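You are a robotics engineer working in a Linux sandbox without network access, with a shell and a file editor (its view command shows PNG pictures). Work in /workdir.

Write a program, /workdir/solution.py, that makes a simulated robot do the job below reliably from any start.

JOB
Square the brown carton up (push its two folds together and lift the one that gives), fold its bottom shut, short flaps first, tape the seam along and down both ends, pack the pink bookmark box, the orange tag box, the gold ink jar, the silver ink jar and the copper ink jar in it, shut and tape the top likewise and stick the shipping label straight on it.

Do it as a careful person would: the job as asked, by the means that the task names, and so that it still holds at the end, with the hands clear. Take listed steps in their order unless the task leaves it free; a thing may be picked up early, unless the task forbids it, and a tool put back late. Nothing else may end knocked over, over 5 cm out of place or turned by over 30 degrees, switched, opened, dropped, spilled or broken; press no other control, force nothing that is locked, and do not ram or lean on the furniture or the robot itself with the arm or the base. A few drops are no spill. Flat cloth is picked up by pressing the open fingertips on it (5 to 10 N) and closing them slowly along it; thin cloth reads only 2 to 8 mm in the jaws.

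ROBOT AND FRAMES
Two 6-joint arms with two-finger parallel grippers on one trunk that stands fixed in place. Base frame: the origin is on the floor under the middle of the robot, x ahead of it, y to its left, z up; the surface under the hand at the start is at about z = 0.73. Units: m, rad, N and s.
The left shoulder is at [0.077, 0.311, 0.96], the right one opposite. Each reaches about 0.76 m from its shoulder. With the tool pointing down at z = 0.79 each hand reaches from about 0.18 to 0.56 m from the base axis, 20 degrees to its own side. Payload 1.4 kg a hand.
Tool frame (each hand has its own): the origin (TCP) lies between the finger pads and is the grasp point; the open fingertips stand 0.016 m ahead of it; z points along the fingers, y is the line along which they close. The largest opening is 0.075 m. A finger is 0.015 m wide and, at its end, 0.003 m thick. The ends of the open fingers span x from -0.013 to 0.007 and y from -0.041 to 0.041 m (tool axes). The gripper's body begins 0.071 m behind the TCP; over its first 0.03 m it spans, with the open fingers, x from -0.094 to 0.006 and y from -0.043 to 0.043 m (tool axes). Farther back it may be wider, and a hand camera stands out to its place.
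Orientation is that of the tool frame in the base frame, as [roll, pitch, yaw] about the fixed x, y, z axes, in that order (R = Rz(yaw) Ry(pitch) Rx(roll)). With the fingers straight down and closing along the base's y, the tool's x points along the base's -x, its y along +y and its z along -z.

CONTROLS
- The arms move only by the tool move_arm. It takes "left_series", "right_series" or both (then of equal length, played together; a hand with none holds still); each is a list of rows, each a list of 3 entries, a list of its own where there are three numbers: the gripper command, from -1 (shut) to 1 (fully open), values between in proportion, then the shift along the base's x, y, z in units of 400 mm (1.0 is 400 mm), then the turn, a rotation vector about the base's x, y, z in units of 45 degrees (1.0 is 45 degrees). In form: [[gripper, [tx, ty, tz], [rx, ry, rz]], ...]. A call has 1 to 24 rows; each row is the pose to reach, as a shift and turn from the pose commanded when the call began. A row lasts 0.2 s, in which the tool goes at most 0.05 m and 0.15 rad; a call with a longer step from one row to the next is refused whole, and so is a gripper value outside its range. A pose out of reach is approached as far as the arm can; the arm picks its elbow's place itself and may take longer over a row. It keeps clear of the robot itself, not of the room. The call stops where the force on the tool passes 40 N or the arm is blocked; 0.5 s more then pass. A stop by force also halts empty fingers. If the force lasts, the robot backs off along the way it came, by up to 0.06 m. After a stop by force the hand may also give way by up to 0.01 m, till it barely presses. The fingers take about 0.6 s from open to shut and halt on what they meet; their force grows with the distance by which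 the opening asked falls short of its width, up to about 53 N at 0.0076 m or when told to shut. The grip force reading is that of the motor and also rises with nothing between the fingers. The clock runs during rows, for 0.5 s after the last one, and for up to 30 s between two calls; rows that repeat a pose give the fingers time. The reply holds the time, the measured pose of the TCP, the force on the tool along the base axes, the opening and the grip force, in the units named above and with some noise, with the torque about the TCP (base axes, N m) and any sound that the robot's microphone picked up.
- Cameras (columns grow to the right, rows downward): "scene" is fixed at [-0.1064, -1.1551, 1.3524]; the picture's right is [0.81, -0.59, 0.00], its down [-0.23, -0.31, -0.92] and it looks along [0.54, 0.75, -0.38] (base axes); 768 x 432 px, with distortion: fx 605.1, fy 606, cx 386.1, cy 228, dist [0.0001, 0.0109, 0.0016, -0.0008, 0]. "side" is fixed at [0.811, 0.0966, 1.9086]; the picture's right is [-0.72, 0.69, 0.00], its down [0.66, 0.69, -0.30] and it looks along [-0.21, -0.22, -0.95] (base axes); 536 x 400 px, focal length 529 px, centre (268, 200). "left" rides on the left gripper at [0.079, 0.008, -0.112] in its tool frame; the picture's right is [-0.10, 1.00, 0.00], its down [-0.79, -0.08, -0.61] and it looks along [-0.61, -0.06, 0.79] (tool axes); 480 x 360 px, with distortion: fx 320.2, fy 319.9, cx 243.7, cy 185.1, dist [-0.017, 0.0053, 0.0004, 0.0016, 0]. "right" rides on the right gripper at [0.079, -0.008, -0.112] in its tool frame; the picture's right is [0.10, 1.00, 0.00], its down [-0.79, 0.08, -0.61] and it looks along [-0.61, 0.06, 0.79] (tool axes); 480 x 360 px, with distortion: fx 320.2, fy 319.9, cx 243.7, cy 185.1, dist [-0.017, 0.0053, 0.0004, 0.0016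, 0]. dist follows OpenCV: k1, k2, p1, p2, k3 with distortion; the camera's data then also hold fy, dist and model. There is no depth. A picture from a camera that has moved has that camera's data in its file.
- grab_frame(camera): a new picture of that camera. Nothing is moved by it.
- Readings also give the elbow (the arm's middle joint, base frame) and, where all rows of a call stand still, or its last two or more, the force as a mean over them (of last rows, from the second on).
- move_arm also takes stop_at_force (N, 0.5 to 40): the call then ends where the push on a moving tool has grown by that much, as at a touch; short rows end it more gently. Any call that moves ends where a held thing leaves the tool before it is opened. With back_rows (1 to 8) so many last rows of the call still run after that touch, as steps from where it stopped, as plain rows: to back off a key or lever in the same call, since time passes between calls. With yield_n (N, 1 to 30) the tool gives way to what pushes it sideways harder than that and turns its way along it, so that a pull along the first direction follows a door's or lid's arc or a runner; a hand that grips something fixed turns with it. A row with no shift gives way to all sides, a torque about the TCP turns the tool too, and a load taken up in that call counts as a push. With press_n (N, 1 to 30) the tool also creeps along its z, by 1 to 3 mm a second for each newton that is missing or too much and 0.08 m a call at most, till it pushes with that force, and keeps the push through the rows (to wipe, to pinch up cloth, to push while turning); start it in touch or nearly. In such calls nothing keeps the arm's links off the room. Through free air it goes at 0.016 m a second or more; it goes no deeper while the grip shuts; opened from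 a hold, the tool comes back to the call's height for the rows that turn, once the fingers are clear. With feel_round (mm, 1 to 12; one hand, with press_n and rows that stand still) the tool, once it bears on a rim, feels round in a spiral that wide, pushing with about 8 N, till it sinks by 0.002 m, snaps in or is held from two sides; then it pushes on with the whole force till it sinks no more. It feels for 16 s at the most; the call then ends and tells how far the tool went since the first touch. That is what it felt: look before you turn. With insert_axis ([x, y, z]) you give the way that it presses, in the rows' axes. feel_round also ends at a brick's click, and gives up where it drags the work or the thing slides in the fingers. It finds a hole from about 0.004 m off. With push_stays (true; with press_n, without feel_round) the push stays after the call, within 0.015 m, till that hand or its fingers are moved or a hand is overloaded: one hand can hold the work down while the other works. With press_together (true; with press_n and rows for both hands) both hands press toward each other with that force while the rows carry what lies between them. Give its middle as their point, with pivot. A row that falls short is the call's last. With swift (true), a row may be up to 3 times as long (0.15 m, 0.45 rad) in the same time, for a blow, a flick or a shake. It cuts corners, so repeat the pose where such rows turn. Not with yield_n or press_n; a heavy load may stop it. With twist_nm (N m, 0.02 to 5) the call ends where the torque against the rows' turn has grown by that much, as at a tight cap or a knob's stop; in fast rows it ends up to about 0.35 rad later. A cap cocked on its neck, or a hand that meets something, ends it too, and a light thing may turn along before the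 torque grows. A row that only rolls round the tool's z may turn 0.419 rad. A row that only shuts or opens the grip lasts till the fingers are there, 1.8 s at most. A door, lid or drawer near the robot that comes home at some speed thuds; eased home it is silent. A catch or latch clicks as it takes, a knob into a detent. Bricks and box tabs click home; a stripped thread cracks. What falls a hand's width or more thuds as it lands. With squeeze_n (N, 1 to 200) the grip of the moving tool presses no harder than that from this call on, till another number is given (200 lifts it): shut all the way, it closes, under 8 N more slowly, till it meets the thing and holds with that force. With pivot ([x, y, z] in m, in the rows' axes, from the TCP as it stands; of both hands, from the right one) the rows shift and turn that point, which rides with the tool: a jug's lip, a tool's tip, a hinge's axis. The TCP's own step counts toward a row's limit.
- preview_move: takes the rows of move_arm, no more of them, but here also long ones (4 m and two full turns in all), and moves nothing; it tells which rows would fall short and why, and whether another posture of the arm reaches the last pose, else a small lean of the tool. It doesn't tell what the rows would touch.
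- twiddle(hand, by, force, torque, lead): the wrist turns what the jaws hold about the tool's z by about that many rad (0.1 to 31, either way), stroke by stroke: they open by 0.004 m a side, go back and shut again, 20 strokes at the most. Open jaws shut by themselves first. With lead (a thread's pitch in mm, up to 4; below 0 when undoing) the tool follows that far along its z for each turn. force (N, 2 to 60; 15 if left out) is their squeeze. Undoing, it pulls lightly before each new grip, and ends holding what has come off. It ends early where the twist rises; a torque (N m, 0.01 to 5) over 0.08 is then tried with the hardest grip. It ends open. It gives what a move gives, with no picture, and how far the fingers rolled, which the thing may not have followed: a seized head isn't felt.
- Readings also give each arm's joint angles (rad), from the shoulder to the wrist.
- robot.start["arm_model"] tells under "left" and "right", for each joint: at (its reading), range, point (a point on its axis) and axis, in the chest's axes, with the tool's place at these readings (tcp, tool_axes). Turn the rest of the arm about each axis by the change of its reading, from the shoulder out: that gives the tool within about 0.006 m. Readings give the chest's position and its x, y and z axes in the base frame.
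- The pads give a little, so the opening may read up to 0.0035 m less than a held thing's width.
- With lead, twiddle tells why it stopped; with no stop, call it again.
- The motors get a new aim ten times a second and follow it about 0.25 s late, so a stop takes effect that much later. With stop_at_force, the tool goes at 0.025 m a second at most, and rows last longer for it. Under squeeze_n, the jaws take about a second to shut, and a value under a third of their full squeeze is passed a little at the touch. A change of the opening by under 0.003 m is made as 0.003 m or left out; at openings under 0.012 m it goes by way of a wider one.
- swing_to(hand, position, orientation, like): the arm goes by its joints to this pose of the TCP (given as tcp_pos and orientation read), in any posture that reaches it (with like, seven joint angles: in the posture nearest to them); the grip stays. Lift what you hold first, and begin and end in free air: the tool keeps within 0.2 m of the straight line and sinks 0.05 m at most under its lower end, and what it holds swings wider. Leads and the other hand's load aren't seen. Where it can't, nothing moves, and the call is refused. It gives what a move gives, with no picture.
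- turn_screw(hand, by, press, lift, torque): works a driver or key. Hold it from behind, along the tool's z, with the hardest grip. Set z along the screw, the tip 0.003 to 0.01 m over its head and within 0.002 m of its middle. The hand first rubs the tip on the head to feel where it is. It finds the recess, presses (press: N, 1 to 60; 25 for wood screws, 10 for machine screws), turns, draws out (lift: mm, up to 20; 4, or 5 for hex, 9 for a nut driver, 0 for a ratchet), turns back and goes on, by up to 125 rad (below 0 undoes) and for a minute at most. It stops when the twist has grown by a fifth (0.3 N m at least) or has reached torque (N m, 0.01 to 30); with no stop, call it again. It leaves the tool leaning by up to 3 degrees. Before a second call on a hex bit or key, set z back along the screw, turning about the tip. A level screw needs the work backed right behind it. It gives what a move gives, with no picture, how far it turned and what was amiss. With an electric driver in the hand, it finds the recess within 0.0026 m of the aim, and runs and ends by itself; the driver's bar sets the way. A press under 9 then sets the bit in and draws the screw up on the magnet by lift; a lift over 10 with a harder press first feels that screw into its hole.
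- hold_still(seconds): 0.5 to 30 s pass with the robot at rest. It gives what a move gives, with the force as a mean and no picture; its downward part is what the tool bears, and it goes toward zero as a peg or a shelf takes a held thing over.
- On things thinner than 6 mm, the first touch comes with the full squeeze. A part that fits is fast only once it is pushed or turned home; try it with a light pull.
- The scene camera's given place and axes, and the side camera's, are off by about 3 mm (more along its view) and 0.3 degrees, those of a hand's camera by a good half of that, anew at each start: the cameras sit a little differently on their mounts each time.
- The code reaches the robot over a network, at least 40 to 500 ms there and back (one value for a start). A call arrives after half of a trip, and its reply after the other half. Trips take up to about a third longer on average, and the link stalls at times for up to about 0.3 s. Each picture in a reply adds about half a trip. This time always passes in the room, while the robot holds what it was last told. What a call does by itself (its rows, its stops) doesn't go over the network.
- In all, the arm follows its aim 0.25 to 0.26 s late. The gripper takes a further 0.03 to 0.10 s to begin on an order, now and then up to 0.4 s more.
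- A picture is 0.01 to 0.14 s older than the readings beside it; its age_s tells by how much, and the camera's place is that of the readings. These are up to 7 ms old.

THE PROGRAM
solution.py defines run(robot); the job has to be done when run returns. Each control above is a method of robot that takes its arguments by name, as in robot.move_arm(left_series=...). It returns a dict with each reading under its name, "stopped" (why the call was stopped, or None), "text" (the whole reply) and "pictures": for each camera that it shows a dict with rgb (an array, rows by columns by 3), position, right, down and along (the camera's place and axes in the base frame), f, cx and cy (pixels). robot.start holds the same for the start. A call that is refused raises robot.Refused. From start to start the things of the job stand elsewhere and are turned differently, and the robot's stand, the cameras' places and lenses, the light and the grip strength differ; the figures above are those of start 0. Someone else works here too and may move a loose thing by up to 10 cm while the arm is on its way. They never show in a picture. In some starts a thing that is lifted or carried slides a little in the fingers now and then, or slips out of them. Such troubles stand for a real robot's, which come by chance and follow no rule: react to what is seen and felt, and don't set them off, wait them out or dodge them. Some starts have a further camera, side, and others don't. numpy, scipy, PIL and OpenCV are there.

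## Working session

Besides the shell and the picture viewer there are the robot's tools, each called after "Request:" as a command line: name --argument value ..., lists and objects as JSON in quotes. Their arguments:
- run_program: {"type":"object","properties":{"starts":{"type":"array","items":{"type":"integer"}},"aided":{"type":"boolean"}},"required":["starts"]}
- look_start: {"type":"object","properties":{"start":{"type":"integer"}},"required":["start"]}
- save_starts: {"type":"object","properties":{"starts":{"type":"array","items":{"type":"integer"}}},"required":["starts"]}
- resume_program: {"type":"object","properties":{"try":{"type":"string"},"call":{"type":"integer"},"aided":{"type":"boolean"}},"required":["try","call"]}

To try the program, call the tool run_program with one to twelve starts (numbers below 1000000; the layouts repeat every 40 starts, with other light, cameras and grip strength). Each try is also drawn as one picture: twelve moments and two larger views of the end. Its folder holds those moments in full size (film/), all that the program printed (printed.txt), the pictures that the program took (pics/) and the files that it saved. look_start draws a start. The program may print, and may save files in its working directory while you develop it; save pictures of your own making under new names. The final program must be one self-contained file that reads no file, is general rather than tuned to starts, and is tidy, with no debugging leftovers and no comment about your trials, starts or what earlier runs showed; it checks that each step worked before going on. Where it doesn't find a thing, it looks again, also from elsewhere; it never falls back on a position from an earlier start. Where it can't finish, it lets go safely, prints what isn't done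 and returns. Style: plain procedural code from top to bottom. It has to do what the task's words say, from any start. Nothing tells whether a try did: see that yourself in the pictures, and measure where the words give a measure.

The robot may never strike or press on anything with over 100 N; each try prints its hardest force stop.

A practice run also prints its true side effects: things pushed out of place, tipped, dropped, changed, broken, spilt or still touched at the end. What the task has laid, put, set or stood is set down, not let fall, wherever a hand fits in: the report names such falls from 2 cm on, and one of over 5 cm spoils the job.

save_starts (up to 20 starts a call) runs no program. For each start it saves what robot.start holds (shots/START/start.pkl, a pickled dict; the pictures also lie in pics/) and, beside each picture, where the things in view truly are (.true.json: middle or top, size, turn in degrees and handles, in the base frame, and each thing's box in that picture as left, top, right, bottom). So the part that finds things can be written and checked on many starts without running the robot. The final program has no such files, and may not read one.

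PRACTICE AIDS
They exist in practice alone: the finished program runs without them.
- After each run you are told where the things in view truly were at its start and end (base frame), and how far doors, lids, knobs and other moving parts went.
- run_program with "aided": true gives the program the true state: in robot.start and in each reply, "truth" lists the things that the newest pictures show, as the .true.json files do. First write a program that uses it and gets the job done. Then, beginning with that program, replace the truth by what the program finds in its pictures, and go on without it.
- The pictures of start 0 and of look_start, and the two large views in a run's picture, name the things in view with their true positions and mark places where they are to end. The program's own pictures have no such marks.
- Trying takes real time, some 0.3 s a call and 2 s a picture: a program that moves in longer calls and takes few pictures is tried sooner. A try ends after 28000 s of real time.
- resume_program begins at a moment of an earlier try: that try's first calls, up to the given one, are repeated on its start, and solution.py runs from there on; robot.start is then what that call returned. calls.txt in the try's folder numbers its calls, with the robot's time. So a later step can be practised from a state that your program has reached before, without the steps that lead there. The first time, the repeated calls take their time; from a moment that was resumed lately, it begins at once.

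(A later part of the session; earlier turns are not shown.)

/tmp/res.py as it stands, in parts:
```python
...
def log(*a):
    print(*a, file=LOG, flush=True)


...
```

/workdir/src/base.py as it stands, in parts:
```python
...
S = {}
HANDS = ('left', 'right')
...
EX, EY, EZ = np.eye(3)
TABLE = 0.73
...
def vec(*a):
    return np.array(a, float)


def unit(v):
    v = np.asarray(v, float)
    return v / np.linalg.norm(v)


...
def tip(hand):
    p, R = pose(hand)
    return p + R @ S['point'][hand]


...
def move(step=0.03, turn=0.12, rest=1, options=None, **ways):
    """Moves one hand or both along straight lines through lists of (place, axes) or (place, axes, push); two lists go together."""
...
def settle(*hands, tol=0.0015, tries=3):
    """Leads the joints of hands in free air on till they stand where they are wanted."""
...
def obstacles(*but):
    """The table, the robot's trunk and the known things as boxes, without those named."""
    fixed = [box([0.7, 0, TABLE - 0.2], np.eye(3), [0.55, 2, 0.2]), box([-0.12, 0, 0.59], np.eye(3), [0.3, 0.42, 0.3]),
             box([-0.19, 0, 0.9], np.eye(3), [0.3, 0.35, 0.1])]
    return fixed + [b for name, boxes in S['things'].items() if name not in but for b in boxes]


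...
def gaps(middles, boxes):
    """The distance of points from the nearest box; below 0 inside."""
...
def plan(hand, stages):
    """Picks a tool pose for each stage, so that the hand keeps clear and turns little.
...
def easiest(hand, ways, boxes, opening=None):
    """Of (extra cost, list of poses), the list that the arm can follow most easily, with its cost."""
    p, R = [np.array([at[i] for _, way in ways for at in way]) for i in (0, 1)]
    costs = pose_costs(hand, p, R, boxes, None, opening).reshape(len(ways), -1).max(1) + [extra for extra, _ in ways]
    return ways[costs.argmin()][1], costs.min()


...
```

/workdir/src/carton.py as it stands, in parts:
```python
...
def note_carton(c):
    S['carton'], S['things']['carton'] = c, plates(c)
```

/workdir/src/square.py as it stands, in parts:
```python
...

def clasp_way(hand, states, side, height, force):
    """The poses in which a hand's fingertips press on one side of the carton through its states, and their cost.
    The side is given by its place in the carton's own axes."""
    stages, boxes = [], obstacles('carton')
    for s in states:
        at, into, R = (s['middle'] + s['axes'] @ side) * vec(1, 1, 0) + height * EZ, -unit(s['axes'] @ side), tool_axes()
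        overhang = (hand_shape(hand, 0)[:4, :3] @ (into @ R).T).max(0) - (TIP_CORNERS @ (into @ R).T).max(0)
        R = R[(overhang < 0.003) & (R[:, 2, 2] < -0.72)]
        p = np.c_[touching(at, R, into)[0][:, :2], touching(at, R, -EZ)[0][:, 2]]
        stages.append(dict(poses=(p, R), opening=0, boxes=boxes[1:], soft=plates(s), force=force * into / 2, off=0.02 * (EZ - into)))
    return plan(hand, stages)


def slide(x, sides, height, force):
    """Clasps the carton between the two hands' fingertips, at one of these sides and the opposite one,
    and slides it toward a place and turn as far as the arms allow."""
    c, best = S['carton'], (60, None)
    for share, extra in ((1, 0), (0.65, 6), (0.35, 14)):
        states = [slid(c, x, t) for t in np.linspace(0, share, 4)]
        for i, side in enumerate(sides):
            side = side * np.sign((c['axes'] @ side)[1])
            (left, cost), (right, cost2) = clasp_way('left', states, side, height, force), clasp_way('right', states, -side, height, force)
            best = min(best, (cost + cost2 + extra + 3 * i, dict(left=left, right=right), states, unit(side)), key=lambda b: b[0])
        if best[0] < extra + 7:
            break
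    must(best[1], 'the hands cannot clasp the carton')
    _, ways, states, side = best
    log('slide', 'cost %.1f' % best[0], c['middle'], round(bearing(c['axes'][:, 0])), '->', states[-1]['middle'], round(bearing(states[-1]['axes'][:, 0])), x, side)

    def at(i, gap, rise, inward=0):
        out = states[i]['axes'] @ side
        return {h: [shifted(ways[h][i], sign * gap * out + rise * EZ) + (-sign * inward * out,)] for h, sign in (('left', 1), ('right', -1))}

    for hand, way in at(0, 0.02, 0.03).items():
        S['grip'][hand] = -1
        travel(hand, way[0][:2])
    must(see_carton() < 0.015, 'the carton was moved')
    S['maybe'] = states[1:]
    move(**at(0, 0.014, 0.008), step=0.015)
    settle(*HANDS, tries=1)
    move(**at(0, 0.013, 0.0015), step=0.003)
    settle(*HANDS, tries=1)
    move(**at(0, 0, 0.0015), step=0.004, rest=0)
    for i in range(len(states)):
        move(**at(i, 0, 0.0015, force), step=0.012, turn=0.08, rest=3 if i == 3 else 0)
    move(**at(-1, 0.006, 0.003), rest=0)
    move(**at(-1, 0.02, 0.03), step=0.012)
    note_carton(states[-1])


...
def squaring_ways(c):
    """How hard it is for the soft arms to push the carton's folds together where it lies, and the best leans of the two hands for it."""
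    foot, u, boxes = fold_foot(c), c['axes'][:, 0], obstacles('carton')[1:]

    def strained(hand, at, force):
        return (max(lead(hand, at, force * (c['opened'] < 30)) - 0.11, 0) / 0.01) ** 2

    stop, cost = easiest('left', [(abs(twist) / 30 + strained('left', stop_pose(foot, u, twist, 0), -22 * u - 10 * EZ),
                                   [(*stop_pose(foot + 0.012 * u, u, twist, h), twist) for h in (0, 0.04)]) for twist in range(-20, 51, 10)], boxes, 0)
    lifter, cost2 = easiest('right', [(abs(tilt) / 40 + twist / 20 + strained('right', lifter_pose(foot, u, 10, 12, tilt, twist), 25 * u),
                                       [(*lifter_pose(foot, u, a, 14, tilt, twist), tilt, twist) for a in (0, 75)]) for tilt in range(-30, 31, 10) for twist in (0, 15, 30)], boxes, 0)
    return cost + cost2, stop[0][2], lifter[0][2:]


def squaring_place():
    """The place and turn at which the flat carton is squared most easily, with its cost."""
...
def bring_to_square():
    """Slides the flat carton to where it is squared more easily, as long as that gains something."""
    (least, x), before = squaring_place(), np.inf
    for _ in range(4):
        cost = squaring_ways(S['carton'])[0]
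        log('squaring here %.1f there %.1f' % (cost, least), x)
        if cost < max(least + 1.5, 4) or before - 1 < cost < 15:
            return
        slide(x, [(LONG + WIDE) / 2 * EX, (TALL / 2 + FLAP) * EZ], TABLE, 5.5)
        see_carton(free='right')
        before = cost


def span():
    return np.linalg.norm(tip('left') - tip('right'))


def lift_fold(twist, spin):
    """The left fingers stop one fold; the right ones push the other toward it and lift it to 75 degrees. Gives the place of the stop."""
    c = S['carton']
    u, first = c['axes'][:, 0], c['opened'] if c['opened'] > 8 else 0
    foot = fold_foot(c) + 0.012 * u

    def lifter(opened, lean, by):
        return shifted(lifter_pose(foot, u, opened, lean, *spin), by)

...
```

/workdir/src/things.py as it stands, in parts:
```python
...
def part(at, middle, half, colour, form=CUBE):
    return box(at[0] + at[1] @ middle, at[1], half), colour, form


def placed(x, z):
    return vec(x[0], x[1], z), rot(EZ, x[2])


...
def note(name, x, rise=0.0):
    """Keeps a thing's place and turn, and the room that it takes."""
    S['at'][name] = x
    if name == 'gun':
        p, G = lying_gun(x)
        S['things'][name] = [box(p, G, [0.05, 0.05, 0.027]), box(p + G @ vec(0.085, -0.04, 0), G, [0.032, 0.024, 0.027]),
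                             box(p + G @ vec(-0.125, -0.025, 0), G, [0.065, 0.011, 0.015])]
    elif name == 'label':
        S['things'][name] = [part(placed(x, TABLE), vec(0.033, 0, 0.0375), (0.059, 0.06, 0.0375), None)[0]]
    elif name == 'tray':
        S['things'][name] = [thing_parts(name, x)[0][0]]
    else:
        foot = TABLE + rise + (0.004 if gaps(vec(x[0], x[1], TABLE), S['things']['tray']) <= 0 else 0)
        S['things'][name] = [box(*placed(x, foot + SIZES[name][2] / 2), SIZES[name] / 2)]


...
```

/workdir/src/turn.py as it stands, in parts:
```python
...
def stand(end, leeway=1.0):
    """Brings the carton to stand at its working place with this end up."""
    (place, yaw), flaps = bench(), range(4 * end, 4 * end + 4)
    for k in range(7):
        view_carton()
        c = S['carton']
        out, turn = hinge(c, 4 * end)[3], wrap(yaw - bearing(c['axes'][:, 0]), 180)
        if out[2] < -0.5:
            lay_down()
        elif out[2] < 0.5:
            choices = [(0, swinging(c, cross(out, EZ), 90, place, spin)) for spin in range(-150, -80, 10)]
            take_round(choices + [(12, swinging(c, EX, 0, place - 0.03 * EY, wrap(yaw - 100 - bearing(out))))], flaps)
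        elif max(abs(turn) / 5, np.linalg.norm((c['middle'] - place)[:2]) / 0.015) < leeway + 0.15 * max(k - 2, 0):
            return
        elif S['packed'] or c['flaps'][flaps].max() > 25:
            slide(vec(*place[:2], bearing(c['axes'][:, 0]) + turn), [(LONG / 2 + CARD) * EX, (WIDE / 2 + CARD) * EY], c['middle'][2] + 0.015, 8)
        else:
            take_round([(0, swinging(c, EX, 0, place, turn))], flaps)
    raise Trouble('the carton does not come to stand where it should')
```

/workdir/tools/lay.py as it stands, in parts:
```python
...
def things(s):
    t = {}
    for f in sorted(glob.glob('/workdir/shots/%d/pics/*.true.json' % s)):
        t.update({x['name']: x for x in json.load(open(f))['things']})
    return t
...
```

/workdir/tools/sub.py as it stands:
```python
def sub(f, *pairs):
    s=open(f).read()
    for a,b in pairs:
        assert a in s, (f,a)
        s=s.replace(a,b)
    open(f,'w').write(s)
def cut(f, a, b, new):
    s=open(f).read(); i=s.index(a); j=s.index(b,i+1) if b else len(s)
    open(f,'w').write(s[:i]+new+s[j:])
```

```bash
cd /workdir && cat src/gun.py src/label.py; cat sees.sh lg.sh mv.sh
```

```text
# ---------------------------------------------------------------- the tape gun

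ROLLER, ROLLER_RADIUS = vec(0.104, -0.051, 0), 0.012
GUN_BALLS = np.array([[0, 0, 0, 0.056], [0.104, -0.051, 0.013, 0.014], [0.104, -0.051, -0.013, 0.014], [0.08, -0.035, 0, 0.024]]
                     + [[x, -0.025, 0, 0.018] for x in (-0.125, -0.15, -0.175)])


def lying_gun(x):
    """The gun's frame: the roll's middle, x along the handle to the nose, z along the roll's axis."""
    return placed(x, TABLE + 0.029)


def gun_hold(side, slant, spot=-0.08):
    """The tool's pose on the handle, in the gun's frame; its camera is toward the nose where side is 1."""
    R = rot(EY, -slant) @ frame(-EZ, side * EX)
    return tip_at(vec(spot, -0.025, -0.016), R)


def gun_at(roller, toward, lean):
    """The gun in use: its handle leans from upright by lean, toward the wall where the tape begins."""
    G = rot(cross(toward, EZ), lean) @ np.stack([-EZ, toward, cross(toward, EZ)], 1)
    return roller - G @ ROLLER, G


def beyond(outer, inner):
    """The frame in which inner is the pose that outer is in the base frame."""
    R = outer[1] @ inner[1].T
    return outer[0] - R @ inner[0], R


def grasp_gun(hold):
    """Takes the gun by its handle and lifts it a little."""
    for k in range(4):
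        must(k < 3, 'the tape gun keeps moving')
        open_to('right', 0.05)
        travel('right', shifted(within(lying_gun(S['at']['gun']), hold), 0.055 * EZ))
        settle('right', tries=1)
        if recheck('gun', 'right'):
            break
    start = within(lying_gun(S['at']['gun']), hold)
    go('right', shifted(start, 0.015 * EZ), step=0.02)
    go('right', start, step=0.005)
    settle('right', tries=1)
    must(0.015 < grip('right', 0, rows=5, squeeze_n=200) < 0.028, 'the fingers missed the tape gun')
    S['hold'], S['taken']['right'] = beyond((np.zeros(3), np.eye(3)), hold), ('gun', start)
    S['held']['right'] = np.c_[S['hold'][0] + GUN_BALLS[:, :3] @ S['hold'][1].T, GUN_BALLS[:, 3]]
    S['load']['right'] = np.r_[S['hold'][0] + S['hold'][1] @ vec(-0.01, -0.015, 0), 4.5]
    S['things'].pop('gun')
    must(go('right', shifted(start, 0.04 * EZ), step=0.015), 'the tape gun slipped from the fingers')


def drop_gun(x):
    """Lays the gun down at a place and turn."""
    end = beyond(lying_gun(x), S['hold'])
    travel('right', shifted(end, 0.04 * EZ))
    go('right', shifted(end, 0.012 * EZ), step=0.02)
    S['load']['right'] = np.zeros(4)
    go('right', end, step=0.004)
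    grip('right', 0.05)
    let_off('right')
    go('right', shifted(end, 0.055 * EZ))
    note('gun', x)


def shift_gun(x):
    """Brings the gun to a place and turn, unless it lies about there."""
    for _ in range(3):
        if np.linalg.norm((S['at']['gun'] - x)[:2]) < 0.02 and abs(wrap(S['at']['gun'][2] - x[2])) < 8:
            return
        holds = [(abs(slant - 22) / 30, gun_hold(side, slant)) for side in (-1, 1) for slant in (0, 12, 22, 32)]
        way, cost = easiest('right', [(extra, [shifted(within(lying_gun(at), hold), rise * EZ) + (hold,) for at in (S['at']['gun'], x) for rise in (0.005, 0.055)])
                                      for extra, hold in holds], obstacles('gun')[1:], 0.05)
        log('shift gun', 'cost %.1f' % cost, way[0][2][1][:, 0].round(2))
        grasp_gun(way[0][2])
        drop_gun(x)
        recheck('gun', 'right')
    raise Trouble('the tape gun does not come to lie where it should')


def gun_rest():
    """Where the gun lies between its uses, so that it can be taken the right way round for taping."""
    return vec(max(0.45, S['edge'] + 0.08), min(-0.56, bench()[0][1] - 0.31), 45)


def roller_to(place, lean, force, **kw):
    along = seam(S['carton'], 0)[1]
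    if not go('right', beyond(gun_at(place, along, lean), S['hold']) + (force,), **kw):
        raise Trouble('the tape gun was stopped')
    return tip('right') - place


def roll_face(start, ahead, into, stations, edge=1.0, fall=0.0):
    """Rolls along a face of the carton through stations of distance, lean and force, following the face where it is felt.
    From the distance edge on it creeps till the roller sinks round the corner by fall, and gives the start on the next face."""
    level = 0
    for gone, lean, force in stations:
        sunk = roller_to(start + gone * ahead + level * into, lean, force * into, step=0.012) @ into
        log('     off %.0f level %.0f sunk %.0f' % (1000 * gone, 1000 * level, 1000 * sunk), 'miss', (1000 * (tip('right') - start - gone * ahead - level * into) @ shaft(S['carton'])[0]).round(0), 'F', (S['last']['right_wrist_force'] @ shaft(S['carton'])[0]).round(0))
        if gone < edge:
            must(sunk < 0.025, 'the tape gun has left the carton')
            level += np.sign(sunk) * np.clip(abs(sunk) - 0.003, 0, 0.008)
        elif sunk > fall:
            return start + ahead * ((tip('right') - start) @ ahead) + (level + ROLLER_RADIUS) * into
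    must(gone < edge, 'the tape gun did not come round the carton\'s edge')
    return start + gone * ahead + level * into


def creep(start, lean, force):
    return [(start + 0.0045 * i, lean, force) for i in range(13)]


def tape(end):
    """One stroke: up the far wall, along the seam and down the near wall, where the tape is torn off."""
    grasp_gun(gun_hold(1, 22))
    (middle, along), S['heard'] = seam(S['carton'], end), ''
    S['point']['right'] = S['hold'][0] + S['hold'][1] @ ROLLER
    start = middle + (LONG / 2 + CARD + ROLLER_RADIUS) * along - 0.055 * EZ
    travel('right', beyond(gun_at(start + 0.045 * along + 0.06 * EZ, along, 0), S['hold']))
    roller_to(start + 0.03 * along - 0.006 * EZ, -10, 0 * EZ, step=0.02)
    settle('right', tries=1)
    roller_to(start + 0.01 * along - 0.004 * EZ, -10, 0 * EZ, step=0.008, rest=0)
    start = roll_face(start, EZ, -along, [(0.004, -10, 5), (0.019, -10, 5), (0.034, -10, 5)] + creep(0.041, -8, 2.5), 0.04, 0.015)
    start = roll_face(start, -along, -EZ, [(0.01, -3, 5), (0.016, 0, 8), (0.035, 8, 8), (0.07, 10, 8), (0.113, 12, 8)])
    lift_off('left', 0.03 * EZ - 0.01 * along)
    stroke = [beyond(gun_at(middle - s * along + z * EZ, along, lean), S['hold']) for s, z, lean in ((0, 0.012, 12), (0.06, 0.012, 32), (0.12, 0.012, 50), (0.13, -0.06, 54))]
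    bear('left', [middle + s * along + 0.055 * cross(EZ, along) for s in (-0.045, -0.03, -0.015)], 16, [joints('right', *pose) for pose in stroke])
    mark('steady')
    start = roll_face(start, -along, -EZ, [(0.03, 23, 8), (0.06, 35, 8), (0.085, 45, 7)] + creep(0.094, 47, 4), 0.096, 0.007)
    for depth, lean in ((0.009, 50), (0.015, 53), (0.025, 54), (0.037, 54), (0.05, 54)):
        miss = roller_to(start - depth * EZ, lean, 5 * along, step=0.012)
        log('     near', depth, (1000 * miss @ shaft(S['carton'])[0]).round(0), 'F', (S['last']['right_wrist_force'] @ shaft(S['carton'])[0]).round(0))
    start = start - depth * EZ
    roller_to(start - 0.004 * along, 54, 0 * EZ, rest=0)
    roller_to(start - 0.05 * along + 0.015 * EZ, 54, 0 * EZ, step=0.008)
    go('right', shifted(goal('right'), 0.09 * EZ))
    lift_off('left')
    S['point']['right'] = TIP
    log('heard', S['heard'].replace('None', ''))
    park('left')
    drop_gun(gun_rest())


def tape_shows(view, at, across):
    """Whether a strip as wide as the tape stands out by its hue near a place on the carton; None where the view does not show that place."""
    points = at + np.arange(-24, 25)[:, None] * 0.002 * across
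    hue = np.where(in_sight(view, points, []), sample(view['hues'], pixels(view, points[None])[0])[0].sum(1), np.nan)
    rises = np.array([[np.mean(hue[m + side * np.arange(5, 10)] - hue[m + side * np.arange(14, 19)]) for side in (-1, 1)] for m in range(18, 31)])
    return np.abs(rises).min(1).max() > 0.18 if np.isfinite(rises).all() else None


def check_tape(end):
    """Looks at both ends of the carton, each with the nearer hand."""
    (middle, along), views = seam(S['carton'], end), []
    across = cross(EZ, along)
    for hand, out in (('right', along), ('left', -along)):
        S['grip'][hand] = -1
        aim_camera(hand, middle + LONG / 2 * out - 0.02 * EZ, -out - 0.8 * EZ, 0.27)
        views.append(picture(hand))
        park(hand)
        wall = [tape_shows(views[-1], middle + (LONG / 2 + CARD) * out - depth * EZ, across) for depth in (0.018, 0.032)]
        log('  tape wall', hand, wall)
        must(False not in wall, 'the tape does not run down both ends')
    top = [tape_shows(view, middle + s * along, across) for view in views for s in np.linspace(-0.09, 0.09, 7)]
    log('  tape top', top)
    must(top.count(True) >= top.count(False), 'the tape does not cover the seam')


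def seal(end):
    """Folds the end that is up shut and tapes it."""
    flaps = range(4 * end, 4 * end + 4)
    if S['carton']['flaps'][flaps].max() < 25:
        shift_gun(gun_rest())
    else:
        view_carton(flaps)
    stand(end, 1.2)
    fold_flaps(end)
    mark('shut')
    tape(end)
    view_carton()
    check_tape(end)


# ---------------------------------------------------------------- the label

LABEL, BITE = vec(0.1, 0.076, 0), 0.015


def label_hold(place, axes, hold, tilt, by=(0, 0, 0)):
    """The tool's pose on the near end of a label that lies at a place."""
    return tip_at(place + axes @ (vec(BITE - LABEL[0] / 2, 0, 0) + by), axes @ rot(EY, tilt) @ hold)


def label_berth():
    middle, along = seam(S['carton'], 1)
    across = cross(EZ, along)
    return middle + 0.028 * across, np.stack([along, across, EZ], 1)


def take_label():
    """The left hand draws the label off its feeder, with a hold in which it can also lay it on the carton."""
    park('right')
    view_carton()
    seek('label', [look_down(S['at']['label'], hand='left')])
    fed, berth = placed(S['at']['label'], TABLE + 0.075), label_berth()
    holds = [rot(EZ, yaw) @ frame(EX, side * EY) for yaw in range(-40, 41, 10) for side in (-1, 1)]
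    ways = [(abs(hold[1, 2]), [label_hold(*fed, hold, 12, (back, 0, 0)) + (hold,) for back in (-0.05, -0.004)]
             + [label_hold(*berth, hold, tilt, (0, 0, up)) + (hold,) for tilt, up in ((12, 0.06), (25, 0.008))]) for hold in holds]
    way, cost = easiest('left', ways, obstacles(), 0.01)
    hold = S['bite'] = way[0][2]
    log('label', 'cost %.1f' % cost, hold[:, 2], hold[:, 0])
    open_to('left', 0.03)
    travel('left', way[0][:2])
    settle('left')
    go('left', label_hold(*fed, hold, 12), step=0.01)
    settle('left', tries=2)
    grip('left', 0, rows=4, squeeze_n=200)
    go('left', *[label_hold(*fed, hold, 12, by) for by in ((-0.02, 0, 0.004), (-0.06, 0, 0.015))], step=0.006)
    go('left', label_hold(*fed, hold, 12, (-0.11, 0, 0.05)), step=0.012)
    must(width('left') > 0.00005, 'the fingers missed the label')


def lay_label():
    """The left hand lays the label on the carton, and lets go of it once the right one holds it down."""
    berth, hold = label_berth(), S['bite']
    must(width('left') > 0.00005, 'the label is not in the fingers')
    S['held']['left'] = np.array([[x, 0, z, 0.02] for x in (-0.02, 0.02) for z in (0.04, 0.085)])
    travel('left', label_hold(*berth, hold, 12, (0, 0, 0.08)))
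    settle('left')
    mark('over')
    for tilt, by in ((12, (0.004, 0, 0.045)), (12, (0.003, 0, 0.025)), (18, (0.001, 0, 0.012)), (25, (0, 0, 0.004))):
        go('left', label_hold(*berth, hold, tilt, by), step=0.006)
    let_off('left')
    settle('left', tries=1)
    bear('right', [berth[0] + 0.02 * berth[1][:, 0]], 6, [S['want']['left']])
    open_to('left', 0.012)
    go('left', label_hold(*berth, hold, 25, (0, 0, 0.009)), rest=3)
    go('left', label_hold(*berth, hold, 25, (-0.05, 0, 0.01)), step=0.005)
    go('left', label_hold(*berth, hold, 25, (-0.07, 0, 0.04)))
    park('left')
    lift_off('right')


def find_label():
    """The place and axes of the label on the carton."""
    place, axes = label_berth()
    aim_camera('right', place - 0.02 * axes[:, 1], -EZ, 0.3)
    views = [picture('right')]

    def make(x):
        return [part(placed(x, place[2]), np.zeros(3), LABEL / 2 + 0.0002, 'white')]

    guesses = search(make, views, [], place, (0.06, 0.06), 0.008, bearing(axes[:, 0]) + np.arange(-40, 41, 8), 2) + [vec(*place[:2], bearing(axes[:, 0]))]
    x, found = max([refine(make, x, vec(0.02, 0.02, 10), views, [], slops(views), (0.01, 0.006, 0.004, 0.003))[:2] for x in guesses], key=lambda fit: fit[1])
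    log('  label', x, place, bearing(axes[:, 0]), 'found %.2f' % found, error('label', x))
    must(found > 0.35, 'the label is not on the carton')
    return placed(x, place[2])


def rub_label():
    """Strokes the label from its middle outward with the right fingertips."""
    place, axes = find_label()
    ends = [place + axes @ (LABEL * vec(a, b, 0) / 2 * 0.8) for a, b in ((-1, 0), (-1, 1), (1, 1), (1, 0), (1, -1), (-1, -1))]
    cost = np.max([pose_costs('right', *touching(at + rise * EZ, tool_axes(), -EZ), obstacles('carton'), None, 0, plates(S['carton']))
                   for at in ends for rise in (0, 0.02)], 0) + 3 * (1 + tool_axes()[:, 2, 2]) ** 2
    R = tool_axes()[cost.argmin()]
    log('rub', 'cost %.1f' % cost.min())
    travel('right', touching(place + 0.03 * EZ, R, -EZ))
    for at in ends:
        start = (2 * place + at) / 3 - 0.3 * (at - place) @ axes[:, 0] * axes[:, 0]
        go('right', touching(start + 0.015 * EZ, R, -EZ), touching(start + 0.003 * EZ, R, -EZ), touching(start, R, -EZ) + (-5 * EZ,),
           touching(at, R, -EZ), touching(at + 0.015 * EZ, R, -EZ) + (0 * EZ,), step=0.01, rest=0)
    lift_off('right')
    see_carton(free='right')
    askew = wrap(bearing(find_label()[1][:, 0]) - bearing(S['carton']['axes'][:, 0]), 180)
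    if abs(askew) > 10:
        print('Not done: the label is stuck on %.0f degrees askew.' % abs(askew))
#!/bin/bash
# compact log: sees.sh RUN from n
W=400 ./lg.sh $1 "${2:-STEP squar}" "${4:-STEP|see |slide|TROUBLE|tuck|crease|round|long fl|tape |heard|!|relay|pack|label|bear}" ${3:-50} | sed -E "s/ \[[-0-9 ]*\] ERR/ ERR/; s/rot \[[-0-9]+ [-0-9]+ ([-0-9]+)\]/r\1/; s/(cost [0-9.]+) \[[0-9 ]*\]/\1/; s/'//g; s/found //; s/-0([] ])/0\1/g" | cut -c1-150
#!/bin/bash
# lg.sh run [from regex] [grep -E pattern] [n]
cd /workdir; d=$(ls -d runs/$1* | tail -1); sed -n "/${2:-.}/,\$p" $d/log.txt | grep -E "${3:-^[^ ]|^  [^# ]|!|stopped|blocked}" | grep -vE '^travel [a-z]+ 0|^aim|^sight|^MARK' | sed -E 's/\. /  /g; s/\.\]/]/g; s/ +/ /g; s/\[ /[/g' | cut -c1-${W:-190} | head -${4:-60}
#!/bin/bash
# mv.sh run from-regex skip n
cd /workdir; d=$(ls -d runs/$1* | tail -1); sed -n "/$2/,\$p" $d/log.txt | sed -E 's/\. /  /g; s/\.\]/]/g; s/ +/ /g; s/\[ /[/g' | cut -c1-${W:-150} | tail -n +${3:-1} | head -${4:-40}
```

```bash
cd /workdir && for s in 111 130 141; do echo == $s; W=100 ./mv.sh 089_start$s '^slide' 1 40 | grep -vE 'travel|flat ' | head -28; done
```

```text
== 111
slide cost 3.8 [0.5284 -0.257 0.7361] 97 -> [0.4555 -0.2401 0.7361] 75 [0.4555 -0.2401 75 ] [1 0 0]
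 #55 l [499 -53 766] e [-3 -1 4] F [-4 2 1] w0.0/44 
 #56 r [553 -465 763] e [-1 -0 1] F [-5 4 0] w0.0/44 
 see #58 0 ['sc', 'le'] found 0.57 [530 -257 735] yaw 97 open 0 [-1 0 -0 -0 0 1 1 3] ERR [2 -8 -2] r
 see #59 1 ['sc', 'le', 'si'] found 0.58 [530 -256 734] yaw 97 open 0 [1 2 0 2 1 1 1 -0] ERR [2 -7 -
 #60 l [502 -59 745] e [-2 -2 4] F [-4 3 2] w0.0/44 
 #60 r [554 -459 744] e [0 0 4] F [-0 -1 2] w0.0/44 
 #61 l [505 -59 742] e [2 -1 1] F [-5 3 0] w0.0/44 
 #61 r [556 -460 744] e [3 -1 3] F [-4 3 1] w0.0/44 
 #62 l [505 -58 735] e [1 1 0] F [-5 3 2] w0.0/43 
 #62 r [554 -457 735] e [0 1 1] F [-1 1 2] w0.0/44 
 #63 l [503 -61 735] e [-1 -2 1] F [0 1 2] w0.0/44 
 #64 l [505 -72 735] e [-0 -0 1] F [-6 2 2] w0.0/44 
 #64 r [554 -455 734] e [3 -10 -0] F [4 -6 2] w0.0/43 
 #65 l [502 -80 737] e [-3 -8 3] F [-5 8 2] w0.0/44 
 #65 r [553 -442 734] e [2 3 -0] F [6 -10 0] w0.0/43 
 #66 l [504 -73 735] e [-1 -9 1] F [4 2 -0] w0.0/43 
 #66 r [511 -439 734] e [7 2 -0] F [6 -7 -1] w0.0/44 
 #67 l [505 -69 736] e [0 -9 2] F [6 2 -0] w0.0/44 
 #67 r [461 -431 734] e [6 2 -0] F [4 -6 -1] w0.0/43 
 #68 l [505 -66 736] e [0 -8 2] F [6 1 -0] w0.0/44 
 #68 r [411 -419 734] e [4 3 -0] F [2 -6 0] w0.0/44 
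 #69 l [506 -57 733] e [-0 -5 -2] F [4 -2 -1] w0.0/44 
 #69 r [407 -422 736] e [1 5 0] F [1 1 -1] w0.0/44 
 #70 l [503 -37 751] e [-6 1 -12] F [4 -2 -2] w0.0/44 
 #70 r [402 -436 761] e [-0 4 -2] F [0 0 -2] w0.0/44 
 see #72 0 ['sc', 'ri'] found 0.65 [458 -244 736] yaw 74 open 2 [0 -1 1 2 4 -1 2 2] ERR [0 -8 -0] ro
squaring here 4.9 there 3.6 [0.4555 -0.2401 75 ]
== 130
slide cost 3.8 [0.4138 -0.2487 0.7361] 95 -> [0.36 -0.2 0.7361] 85 [0.36 -0.2 85 ] [1 0 0]
 #56 l [392 -42 766] e [-2 -1 3] F [-3 2 1] w0.0/46 
 #57 r [390 -509 798] e [-44 -50 35] F [0 0 2] w0.0/40 
 #58 r [433 -455 762] e [-0 4 -1] F [-1 1 2] w0.0/41 
 #61 l [394 -47 744] e [-1 -0 3] F [-3 2 2] w0.0/46 
 #61 r [433 -452 741] e [0 0 0] F [0 -1 3] w0.0/41 
 #62 l [396 -48 745] e [2 -1 3] F [-3 2 1] w0.0/46 
 #63 l [397 -48 737] e [2 -1 2] F [-2 2 2] w0.0/46 
 #63 r [433 -452 736] e [0 -1 2] F [-0 -0 2] w0.0/41 
 #64 l [396 -48 735] e [1 -1 0] F [-2 2 1] w0.0/45 
 #64 r [434 -452 736] e [1 -1 2] F [-5 4 3] w0.0/40 
 #65 l [397 -60 735] e [1 1 0] F [-4 2 2] w0.0/46 
 #65 r [433 -446 734] e [1 -7 -0] F [1 -5 2] w0.0/40 
 #66 l [401 -79 745] e [5 -18 10] F [-2 2 0] w0.0/46 
 #66 r [426 -417 738] e [-6 22 4] F [1 -1 -0] w0.0/41 
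 #67 l [388 -66 741] e [-1 -22 6] F [3 -3 -2] w0.0/47 
 #67 r [386 -391 735] e [-16 32 1] F [3 -2 -3] w0.0/41 
 #68 l [380 -50 741] e [-3 -23 6] F [4 -2 -3] w0.0/46 
 #68 r [357 -375 738] e [-16 31 4] F [2 -1 -2] w0.0/40 
 #69 l [371 -34 741] e [-5 -21 6] F [4 -3 -1] w0.0/46 
 #69 r [329 -361 740] e [-14 29 6] F [2 -1 -2] w0.0/40 
 #70 l [374 -15 738] e [-3 -9 2] F [3 -3 -2] w0.0/46 
 #70 r [337 -388 735] e [-6 8 -0] F [0 0 -2] w0.0/40 
 #71 l [371 6 759] e [-7 -1 -5] F [3 -2 -3] w0.0/46 
 #71 r [341 -409 761] e [-0 0 -2] F [-0 2 -1] w0.0/41 
squaring here 47.4 there 0.4 [0.36 -0.2 85 ]
slide cost 4.1 [0.4113 -0.1805 0.7361] 84 -> [0.36 -0.2 0.7361] 85 [0.36 -0.2 85 ] [1 0 0]
 #74 l [429 30 759] e [-5 4 -5] F [1 1 1] w0.0/46 
== 141
slide cost 4.3 [0.4781 -0.2614 0.7361] 88 -> [0.36 -0.2256 0.7361] 80 [0.36 -0.2256 80 ] [1 0 0]
 #56 l [480 -55 766] e [-4 -0 3] F [-4 2 1] w0.0/42 
 #57 r [470 -471 762] e [-3 -1 0] F [0 0 1] w0.0/41 
 #60 l [483 -58 744] e [-1 2 3] F [-2 2 1] w0.0/43 
 #60 r [472 -465 740] e [-1 -1 1] F [0 -1 1] w0.0/42 
 #61 l [485 -61 741] e [2 -1 1] F [-4 3 2] w0.0/43 
 #62 l [486 -62 735] e [3 -1 1] F [-4 3 1] w0.0/42 
 #62 r [473 -464 736] e [1 -0 3] F [-0 0 2] w0.0/41 
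 #63 l [486 -61 736] e [2 0 1] F [3 -2 0] w0.0/42 
 #63 r [473 -463 734] e [1 0 1] F [-4 3 2] w0.0/41 
 #64 l [484 -74 735] e [1 1 0] F [-4 3 2] w0.0/42 
 #64 r [473 -454 730] e [0 -4 -3] F [4 -5 2] w0.0/40 
 #65 l [475 -97 743] e [-8 -22 9] F [-3 2 -0] w0.0/42 
 #65 r [473 -422 735] e [-0 28 2] F [2 -3 -1] w0.0/41 
 #66 l [446 -88 739] e [-7 -25 5] F [4 -2 -2] w0.0/43 
 #66 r [416 -408 737] e [-9 29 4] F [2 -1 -1] w0.0/41 
 #67 l [415 -73 740] e [-7 -22 6] F [3 -2 -3] w0.0/43 
 #67 r [365 -391 739] e [-11 33 6] F [2 -2 -1] w0.0/41 
 #68 l [385 -63 742] e [-8 -23 8] F [3 -1 -3] w0.0/42 
 #68 r [318 -382 742] e [-9 29 9] F [3 -3 -2] w0.0/41 
 #69 l [393 -41 737] e [-1 -7 1] F [2 -3 -2] w0.0/42 
 #69 r [321 -412 735] e [-6 4 1] F [-1 1 -0] w0.0/41 
 #70 l [392 -21 759] e [-4 -0 -3] F [3 -2 -1] w0.0/43 
 #70 r [323 -431 759] e [-1 -1 -3] F [0 0 -2] w0.0/41 
squaring here 5.5 there 0.9 [0.36 -0.2256 80 ]
slide cost 3.6 [0.4741 -0.2172 0.7361] 81 -> [0.36 -0.2256 0.7361] 80 [0.36 -0.2256 80 ] [1 0 0]
 #73 l [505 -10 758] e [-3 0 -3] F [-4 2 0] w0.0/42 
 #74 r [442 -423 766] e [1 1 2] F [-2 3 1] w0.0/41 
```

```bash
cd /workdir && for d in runs/08[0-2]_*; do echo == $d; grep -E '^slide|^squaring here|stopped|force' $d/log.txt | sed -n '1,6p' | sed -E 's/\. /  /g; s/ +/ /g' | cut -c1-130; done 2>&1 | head -70
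```

```text
== runs/080_start43
 #154 r [ 372 -176 869.] e [ 3 -4 -3.] F [1 0 1.] w19.1/3 stopped in row 4 (right hand): the held thing left the tool; the comma
== runs/080_start48
 #68 l [385 1 730.] e [ 3 -2 1.] F [0 2 1.] w0.0/40 stopped in row 11 (left hand): the arm was blocked (hand on something 
 #68 r [ 540 -330 753.] e [-5 -1 -1.] F [-0 -2 0.] w0.0/39 stopped in row 11 (left hand): the arm was blocked (hand on something 
 #69 l [385 3 730.] e [ 3 -1 0.] F [0 3 2.] w0.0/41 stopped in row 14 (left hand): the arm was blocked (hand on something 
 #69 r [ 536 -330 758.] e [-8 -3 -9.] F [-1 -2 0.] w0.0/39 stopped in row 14 (left hand): the arm was blocked (hand on something 
 #89 l [384 2 728.] e [ 3 -1 -1.] F [-1 2 0.] w0.0/41 stopped in row 12 (right hand): the arm was blocked (hand on something
 #89 r [ 537 -329 754.] e [-3 2 -0.] F [-1 -2 -0.] w0.0/39 stopped in row 12 (right hand): the arm was blocked (hand on something
== runs/080_start52
 #67 l [467 37 729.] e [-4 -5 -1.] F [0 2 1.] w0.0/43 stopped in row 11 (right hand): the arm was blocked (hand on something
 #67 r [ 550 -316 755.] e [-5 3 1.] F [ 2 -3 -2.] w0.0/43 stopped in row 11 (right hand): the arm was blocked (hand on something
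 #68 l [467 37 729.] e [-4 -5 -1.] F [1 3 1.] w0.0/43 stopped in row 14 (left hand): the arm was blocked (hand on something 
 #68 r [ 549 -315 763.] e [-6 2 -5.] F [ 1 -3 0.] w0.0/42 stopped in row 14 (left hand): the arm was blocked (hand on something 
 #88 l [469 45 728.] e [-2 4 -1.] F [0 2 2.] w0.0/43 stopped in row 12 (right hand): the arm was blocked (hand on something
 #88 r [ 538 -312 744.] e [ -9 8 -10.] F [-0 -3 -0.] w0.0/42 stopped in row 12 (right hand): the arm was blocked (hand on somethin
== runs/080_start57
 #171 r [ 368 -220 868.] e [-1 -0 -4.] F [-0 -1 1.] w18.6/3 stopped in row 4 (right hand): the held thing left the tool; the comma
== runs/081_start66
squaring here inf there 0.9 [ 0.36 -0.1444 85 ]
slide cost 13.2 [ 0.493 -0.0887 0.7361] -175 -> [ 0.4065 -0.1249 0.7361] 120 [ 0.36 -0.1444 85 ] [0 0 1.]
squaring here 136.6 there 0.9 [ 0.36 -0.1444 85 ]
slide cost 4.6 [ 0.4336 -0.1424 0.7361] 135 -> [ 0.36 -0.1444 0.7361] 85 [ 0.36 -0.1444 85 ] [1 0 0.]
squaring here 3.0 there 0.9 [ 0.36 -0.1444 85 ]
 #183 r [ 364 -181 870.] e [ 1 -6 -3.] F [ 0 -2 1.] w18.9/4 stopped in row 4 (right hand): the held thing left the tool; the comma
== runs/081_start71
squaring here 36.8 there 7.2 [ 0.4583 -0.2408 80 ]
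slide cost 3.9 [ 0.5265 -0.2564 0.7361] 97 -> [ 0.4583 -0.2408 0.7361] 80 [ 0.4583 -0.2408 80 ] [1 0 0.]
squaring here 8.5 there 7.2 [ 0.4583 -0.2408 80 ]
 #183 r [ 391 -183 867.] e [ 1 -3 -5.] F [ 0 -1 1.] w18.2/4 stopped in row 4 (right hand): the held thing left the tool; the comma
slide cost 12.8 [ 0.4724 -0.2028 0.8573] -36 -> [ 0.4583 -0.2 0.8573] -45 [ 0.4583 -0.2 -44.9048] [-0 -1 -0.]
== runs/081_start83
TROUBLE 13 the right arm was stopped on its way
TROUBLE 32 the right arm was stopped on its way
== runs/081_start88
squaring here 25.5 there 0.8 [ 0.36 -0.2121 80 ]
slide cost 3.7 [ 0.4617 -0.1638 0.7361] 116 -> [ 0.36 -0.2121 0.7361] 80 [ 0.36 -0.2121 80 ] [1 0 0.]
squaring here 0.9 there 0.8 [ 0.36 -0.2121 80 ]
 #170 r [ 373 -196 869.] e [ 0 -5 -3.] F [-1 -0 0.] w18.8/3 stopped in row 4 (right hand): the held thing left the tool; the comma
slide cost 9.4 [ 0.4427 -0.1948 0.8573] -34 -> [ 0.445 -0.2 0.8573] -44 [ 0.445 -0.2 -44.4397] [-1 -0 -0.]
== runs/082_start106
squaring here inf there 0.9 [ 0.36 -0.1417 85 ]
slide cost 13.0 [ 0.4902 -0.0918 0.7361] -175 -> [ 0.4056 -0.1242 0.7361] 120 [ 0.36 -0.1417 85 ] [0 0 1.]
 #63 l [485 34 736.] e [ 6 -4 6.] F [ 0 1 -1.] w0.0/0 stopped in row 3 (left hand): the force on the tool passed its limit a
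 #63 r [ 506 -226 736.] e [ 4 -4 5.] F [-2 2 0.] w0.0/40 stopped in row 3 (left hand): the force on the tool passed its limit a
 #66 l [510 -2 733.] e [-11 56 4.] F [ 5 -1 3.] w0.0/0 stopped in row 4 (left hand): the force on the tool passed its limit a
 #66 r [ 349 -206 737.] e [ 57 -17 6.] F [-3 -0 2.] w0.0/40 stopped in row 4 (left hand): the force on the tool passed its limit a
== runs/082_start111
squaring here 35.5 there 6.4 [ 0.4557 -0.2416 80 ]
slide cost 3.8 [ 0.5286 -0.2569 0.7361] 97 -> [ 0.4557 -0.2416 0.7361] 80 [ 0.4557 -0.2416 80 ] [1 0 0.]
 #64 l [505 -72 735.] e [-0 -1 4.] F [ 0 0 -1.] w0.0/0 stopped in row 3 (left hand): the force on the tool passed its limit a
 #64 r [ 554 -458 734.] e [ 2 -13 3.] F [2 0 1.] w0.0/44 stopped in row 3 (left hand): the force on the tool passed its limit a
squaring here 10.0 there 6.4 [ 0.4557 -0.2416 80 ]
slide cost 3.0 [ 0.4738 -0.242 0.7361] 79 -> [ 0.4557 -0.2416 0.7361] 80 [ 0.4557 -0.2416 80 ] [1 0 0.]
== runs/082_start123
squaring here 4.5 there 1.0 [ 0.36 -0.2206 80 ]
slide cost 3.6 [ 0.4023 -0.2451 0.7361] 85 -> [ 0.36 -0.2206 0.7361] 80 [ 0.36 -0.2206 80 ] [1 0 0.]
squaring here 1.4 there 1.0 [ 0.36 -0.2206 80 ]
 #82 l [400 -47 731.] e [-1 -2 2.] F [ 0 -1 1.] w0.0/0 stopped in row 4 (left hand): the force on the tool passed its limit a
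 #82 r [ 341 -418 729.] e [-2 -8 -2.] F [-0 -2 0.] w0.0/39 stopped in row 4 (left hand): the force on the tool passed its limit a
== runs/082_start128
squaring here 25.0 there 0.9 [ 0.36 -0.21 80 ]
slide cost 3.9 [ 0.4599 -0.1622 0.7361] 116 -> [ 0.36 -0.21 0.7361] 80 [ 0.36 -0.21 80 ] [1 0 0.]
 #63 l [375 14 731.] e [-3 7 2.] F [ 1 0 -0.] w0.0/0 stopped in row 3 (left hand): the force on the tool passed its limit a
 #63 r [ 544 -343 730.] e [ 2 -11 -1.] F [-0 0 1.] w0.0/39 stopped in row 3 (left hand): the force on the tool passed its limit a
squaring here 2.1 there 0.9 [ 0.36 -0.21 80 ]
 #93 l [393 -32 729.] e [-1 4 -6.] F [-1 -1 -0.] w0.0/0 stopped in row 2 (left hand): the force on the tool passed its limit a
```

```bash
cd /workdir && cat > /tmp/e.py <<'E'
exec(open('tools/sub.py').read())
sub('src/things.py',
("""        S['things'][name] = [part(placed(x, TABLE), vec(0.033, 0, 0.0375), (0.059, 0.06, 0.0375), None)[0]]
""","""        S['things'][name] = [part(placed(x, TABLE), middle, half, None)[0] for middle, half in
                             ((vec(0.033, 0, 0.0375), (0.059, 0.06, 0.0375)), (vec(-0.04, 0, 0.0745), (0.015, 0.042, 0.004)))]
"""))
sub('src/label.py',
("easiest('left', ways, obstacles(), 0.01)","easiest('left', ways, obstacles('label') + S['things']['label'][:1], 0.01)"))
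sub('src/square.py',
("""def clasp_way(hand,""",'''def near_tray(*points):
    """What speaks against fingertips at these points of the table, as they may catch the tray's rim."""
    return (max(0.022 - gaps(np.array(points), S['things']['tray']).min(), 0) / 0.004) ** 2


def span():
    return np.linalg.norm(tip('left') - tip('right'))


def clasp_way(hand,'''),
("""    stages, boxes = [], obstacles('carton')
    for s in states:
""","""    stages, boxes, extra = [], obstacles('carton'), 0
    for s in states:
"""),
("""off=0.02 * (EZ - into)))
    return plan(hand, stages)
""","""off=0.02 * (EZ - into)))
        extra = max(extra, near_tray(at, at - 0.008 * into))
    way, cost = plan(hand, stages)
    return way, cost + extra
"""),
("dict(left=left, right=right), states, unit(side))","dict(left=left, right=right), states, side)"),
("out = states[i]['axes'] @ side\n","out = states[i]['axes'] @ unit(side)\n"),
("""    move(**at(0, 0.013, 0.0015), step=0.003)
    settle(*HANDS, tries=1)
    move(**at(0, 0, 0.0015), step=0.004, rest=0)
    for i in range(len(states)):
        move(**at(i, 0, 0.0015, force), step=0.012, turn=0.08, rest=3 if i == 3 else 0)
    move(**at(-1, 0.006, 0.003), rest=0)
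    move(**at(-1, 0.02, 0.03), step=0.012)
    note_carton(states[-1])
""","""    move(**at(0, 0.013, 0), step=0.003)
    settle(*HANDS, tries=1)
    move(**at(0, -0.008, 0), step=0.004, rest=0)
    for i in range(len(states)):
        move(**at(i, -0.008, 0, force), step=0.012, turn=0.08, rest=3 if i == 3 else 0)
        log('   span %.0f' % (1000 * (span() - 2 * np.linalg.norm(side))))
        if span() < 2 * np.linalg.norm(side) - 0.022:
            break
    move(**at(i, 0.006, 0.003), rest=0)
    move(**at(i, 0.02, 0.03), step=0.012)
    note_carton(states[i])
"""),
("""def span():
    return np.linalg.norm(tip('left') - tip('right'))


def lift_fold""","def lift_fold"),
("return cost + cost2, stop[0][2]","return cost + cost2 + near_tray(foot + 0.02 * u), stop[0][2]"),
("TABLE, 5.5)","TABLE, 4)"),
("""    (least, x), before = squaring_place(), np.inf
    for _ in range(4):""","""    (least, x), before = squaring_place(), np.inf
    for _ in range(5):"""),
)
sub('src/turn.py',("c['middle'][2] + 0.015, 8)","c['middle'][2] + 0.015, 6.5)"))
E
python3 /tmp/e.py && ./m.sh full && grep -H STEP runs/089_*/log.txt | grep squar | cut -c1-100; OMP_NUM_THREADS=1 LIM=6 PATCH='STEPS[:]=STEPS[:2]' python3 tools/dry.py $(seq 0 39) 2>&1 | tail -42 | cut -c1-150
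```

```text
runs/089_start111/log.txt:STEP squaring the carton up 49 136.2
runs/089_start111/log.txt:STEP squaring the carton up 127 302.8
runs/089_start123/log.txt:STEP squaring the carton up 50 118.0
runs/089_start123/log.txt:STEP squaring the carton up 81 173.4
runs/089_start130/log.txt:STEP squaring the carton up 51 141.9
runs/089_start130/log.txt:STEP squaring the carton up 116 261.0
runs/089_start141/log.txt:STEP squaring the carton up 51 138.8
 0 49c 93s 1s   
 1 50c 98s 2s   
 2 49c 95s 1s   
 3 51c 93s 1s   
 4 50c 90s 1s   
 5 50c 96s 1s   
 6 50c 94s 1s   
 7 50c 93s 2s   
 8 49c 96s 2s   
 9 49c 93s 2s   
10 50c 92s 1s   
11 51c 94s 1s   
12 49c 98s 2s   
13 39c 71s 1s   
14 49c 91s 2s   
15 51c 91s 1s   
16 49c 93s 2s   
17 39c 72s 1s   
18 39c 73s 1s   
19 49c 92s 2s   
20 39c 75s 1s   
21 49c 94s 2s   
22 50c 94s 1s   
23 50c 90s 2s sl:8  
24 49c 94s 2s   
25 38c 76s 1s   
26 61c 116s 2s sl:11  
27 49c 94s 1s   
28 50c 89s 2s   
29 39c 72s 1s sq0:7  
30 49c 96s 1s   
31 50c 95s 2s   
32 39c 73s 1s   
33 50c 91s 2s   
34 50c 94s 2s   
35 49c 93s 1s   
36 49c 91s 2s   
37 49c 93s 1s   
38 49c 92s 2s   
39 49c 92s 1s   
```

```bash
cd /workdir && ./sees.sh 089_start111 "STEP squar" 70
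```

```text
STEP squaring the carton up 49 136.2
slide cost 3.8 [0.5284 -0.257 0.7361] 97 -> [0.4555 -0.2401 0.7361] 75 [0.4555 -0.2401 75 ] [1 0 0]
 see #58 0 [sc, le] 0.57 [530 -257 735] yaw 97 open 0 ERR [2 -8 -2] r0 open -2 flaps [0 0 0 0 0 0 0 0]
 see #59 1 [sc, le, si] 0.58 [530 -256 734] yaw 97 open 0 ERR [2 -7 -2] r0 open -2 flaps [0 0 0 0 0 0 0 0]
 see #72 0 [sc, ri] 0.65 [458 -244 736] yaw 74 open 2 ERR [0 -8 0] r0 open 0 flaps [0 0 0 0 0 0 0 0]
 see #75 0 [sc] 0.65 [459 -244 737] yaw 73 open 2 ERR [1 -8 1] r0 open 0 flaps [0 0 0 0 0 0 0 0]
 see #94 0 [sc] 0.73 [485 -170 808] yaw 73 open 82 ERR [2 -1 -1] r0 open 1 flaps [0 0 0 0 0 0 0 0]
 see #112 0 [sc, le] 0.55 [455 -241 809] yaw 116 open 82 ERR [2 -3 0] r0 open -2 flaps [0 0 0 0 0 0 0 0]
 see #113 1 [sc, le, si] 0.46 [455 -245 809] yaw 116 open 84 ERR [2 -7 1] r0 open 0 flaps [0 0 0 0 0 0 0 0]
 see #116 2 [sc, le, si, ri] 0.44 [455 -245 809] yaw 116 open 84 ERR [2 -7 1] r0 open 0 flaps [0 0 0 0 0 0 0 0]
 see #118 3 [sc, le, si, ri, ri] 0.47 [455 -245 809] yaw 116 open 84 ERR [2 -6 1] r0 open 0 flaps [0 0 0 0 0 0 0 0]
TROUBLE 121 the carton is not as it should be
STEP squaring the carton up 127 302.8
 see #130 0 [sc, le] 0.59 [454 -246 809] yaw 116 open 84 ERR [1 -8 1] r0 open 0 flaps [0 0 0 0 0 0 0 0]
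 see #131 1 [sc, le, si] 0.52 [454 -246 809] yaw 116 open 84 ERR [1 -8 1] r0 open 0 flaps [0 0 0 0 0 0 0 0]
 see #134 2 [sc, le, si, ri] 0.50 [454 -245 809] yaw 116 open 84 ERR [2 -7 1] r0 open 0 flaps [0 0 0 0 0 0 0 0]
 see #136 3 [sc, le, si, ri, ri] 0.51 [455 -245 809] yaw 116 open 84 ERR [2 -7 1] r0 open 0 flaps [0 0 0 0 0 0 0 0]
STEP standing it on its top 138 335.0
 see #141 0 [sc, le] 0.60 [454 -246 809] yaw 116 open 84 ERR [1 -8 1] r0 open 0 flaps [0 0 0 0 0 0 0 0]
 see #142 1 [sc, le, si] 0.52 [454 -244 809] yaw 116 open 84 ERR [1 -6 1] r0 open 0 flaps [0 0 0 0 0 0 0 0]
 see #144 2 [sc, le, si, ri] 0.49 [454 -244 809] yaw 116 open 84 ERR [2 -5 1] r0 open 0 flaps [0 0 0 0 0 0 0 0]
 see #146 3 [sc, le, si, ri, ri] 0.49 [455 -244 809] yaw 116 open 84 ERR [2 -6 1] r0 open 0 flaps [0 0 0 0 0 0 0 0]
round cost 3.3
 see #159 0 [sc, le] 0.74 [455 -193 857] yaw 2 open 77 ERR [2 -8 1] r0 open 0 flaps [0 0 0 0 0 0 0 0]
round cost 0.0
 see #172 0 [sc, le] 0.72 [458 -200 857] yaw -46 open 77 ERR [2 -8 1] r0 open -1 flaps [0 0 0 1 0 0 0 0]
STEP shutting and taping the bottom 174 430.4
 see #191 0 [sc, le] 0.69 [459 -200 857] yaw -46 open 77 ERR [3 -8 1] r0 open 0 flaps [0 0 0 1 0 0 0 0]
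tuck 3 cost 5.5
 see #209 0 [sc] 0.74 [474 -200 857] yaw -42 open 87 ERR [3 -12 1] r1 open -1 flaps [0 0 1 68 0 0 0 0]
crease 3 cost 0.5
 see #223 0 [sc, le] 0.77 [474 -194 857] yaw -45 open 87 ERR [3 -9 1] r0 open -1 flaps [0 0 1 101 0 0 1 0]
tuck 1 cost 3.8
 see #240 0 [sc] 0.69 [463 -193 857] yaw -45 open 90 ERR [0 -14 1] r-1 open 2 flaps [0 96 1 93 0 0 1 0]
tuck 0 cost 0.0
 see #261 0 [sc] 0.68 [457 -196 857] yaw -43 open 90 ERR [1 -14 1] r-2 open 2 flaps [87 90 1 93 0 0 1 0]
bear right cost 0.4
 see #268 0 [sc] 0.72 [459 -197 857] yaw -43 open 90 ERR [1 -15 1] r-2 open 2 flaps [90 90 1 94 0 0 1 0]
tuck 2 cost 0.1
 see #287 0 [sc] 0.62 [463 -195 857] yaw -43 open 90 ERR [2 -14 1] r-1 open 1 flaps [90 90 64 94 0 0 1 0]
 see #299 0 [sc, ri] 0.67 [466 -190 857] yaw -44 open 90 ERR [2 -9 1] r0 open 1 flaps [90 90 90 94 0 0 1 0]
long flaps [88, 92]
 ! heard: rip
 ! heard: rip
 ! heard: snap, rip
 ! heard: rip
 ! heard: rip
bear left cost 2.6
 ! heard: rip
 ! heard: rip
 ! heard: rip
TROUBLE 354 the tape gun did not come round the cartons edge
 ! heard: snap
 ! right hand out of reach, approached as far as the arm can: row 3 (row 3: the arm cant take that pose from this posture; short by 0.01 m and 0.035 r
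STEP shutting and taping the bottom 357 768.5
 see #361 0 [sc, le] 0.64 [466 -187 857] yaw -43 open 89 ERR [1 -7 1] r0 open 0 flaps [90 90 90 93 0 0 1 0]
 see #365 0 [sc, le] 0.68 [466 -187 857] yaw -43 open 89 ERR [2 -7 1] r0 open 0 flaps [90 90 90 93 0 0 1 0]
 see #376 0 [sc] 0.68 [476 -196 857] yaw -43 open 89 ERR [2 -8 1] r0 open 0 flaps [90 90 90 93 0 0 1 0]
long flaps [80, 120]
TROUBLE 379 a pose is out of the right arms reach
 ! heard: thud
```

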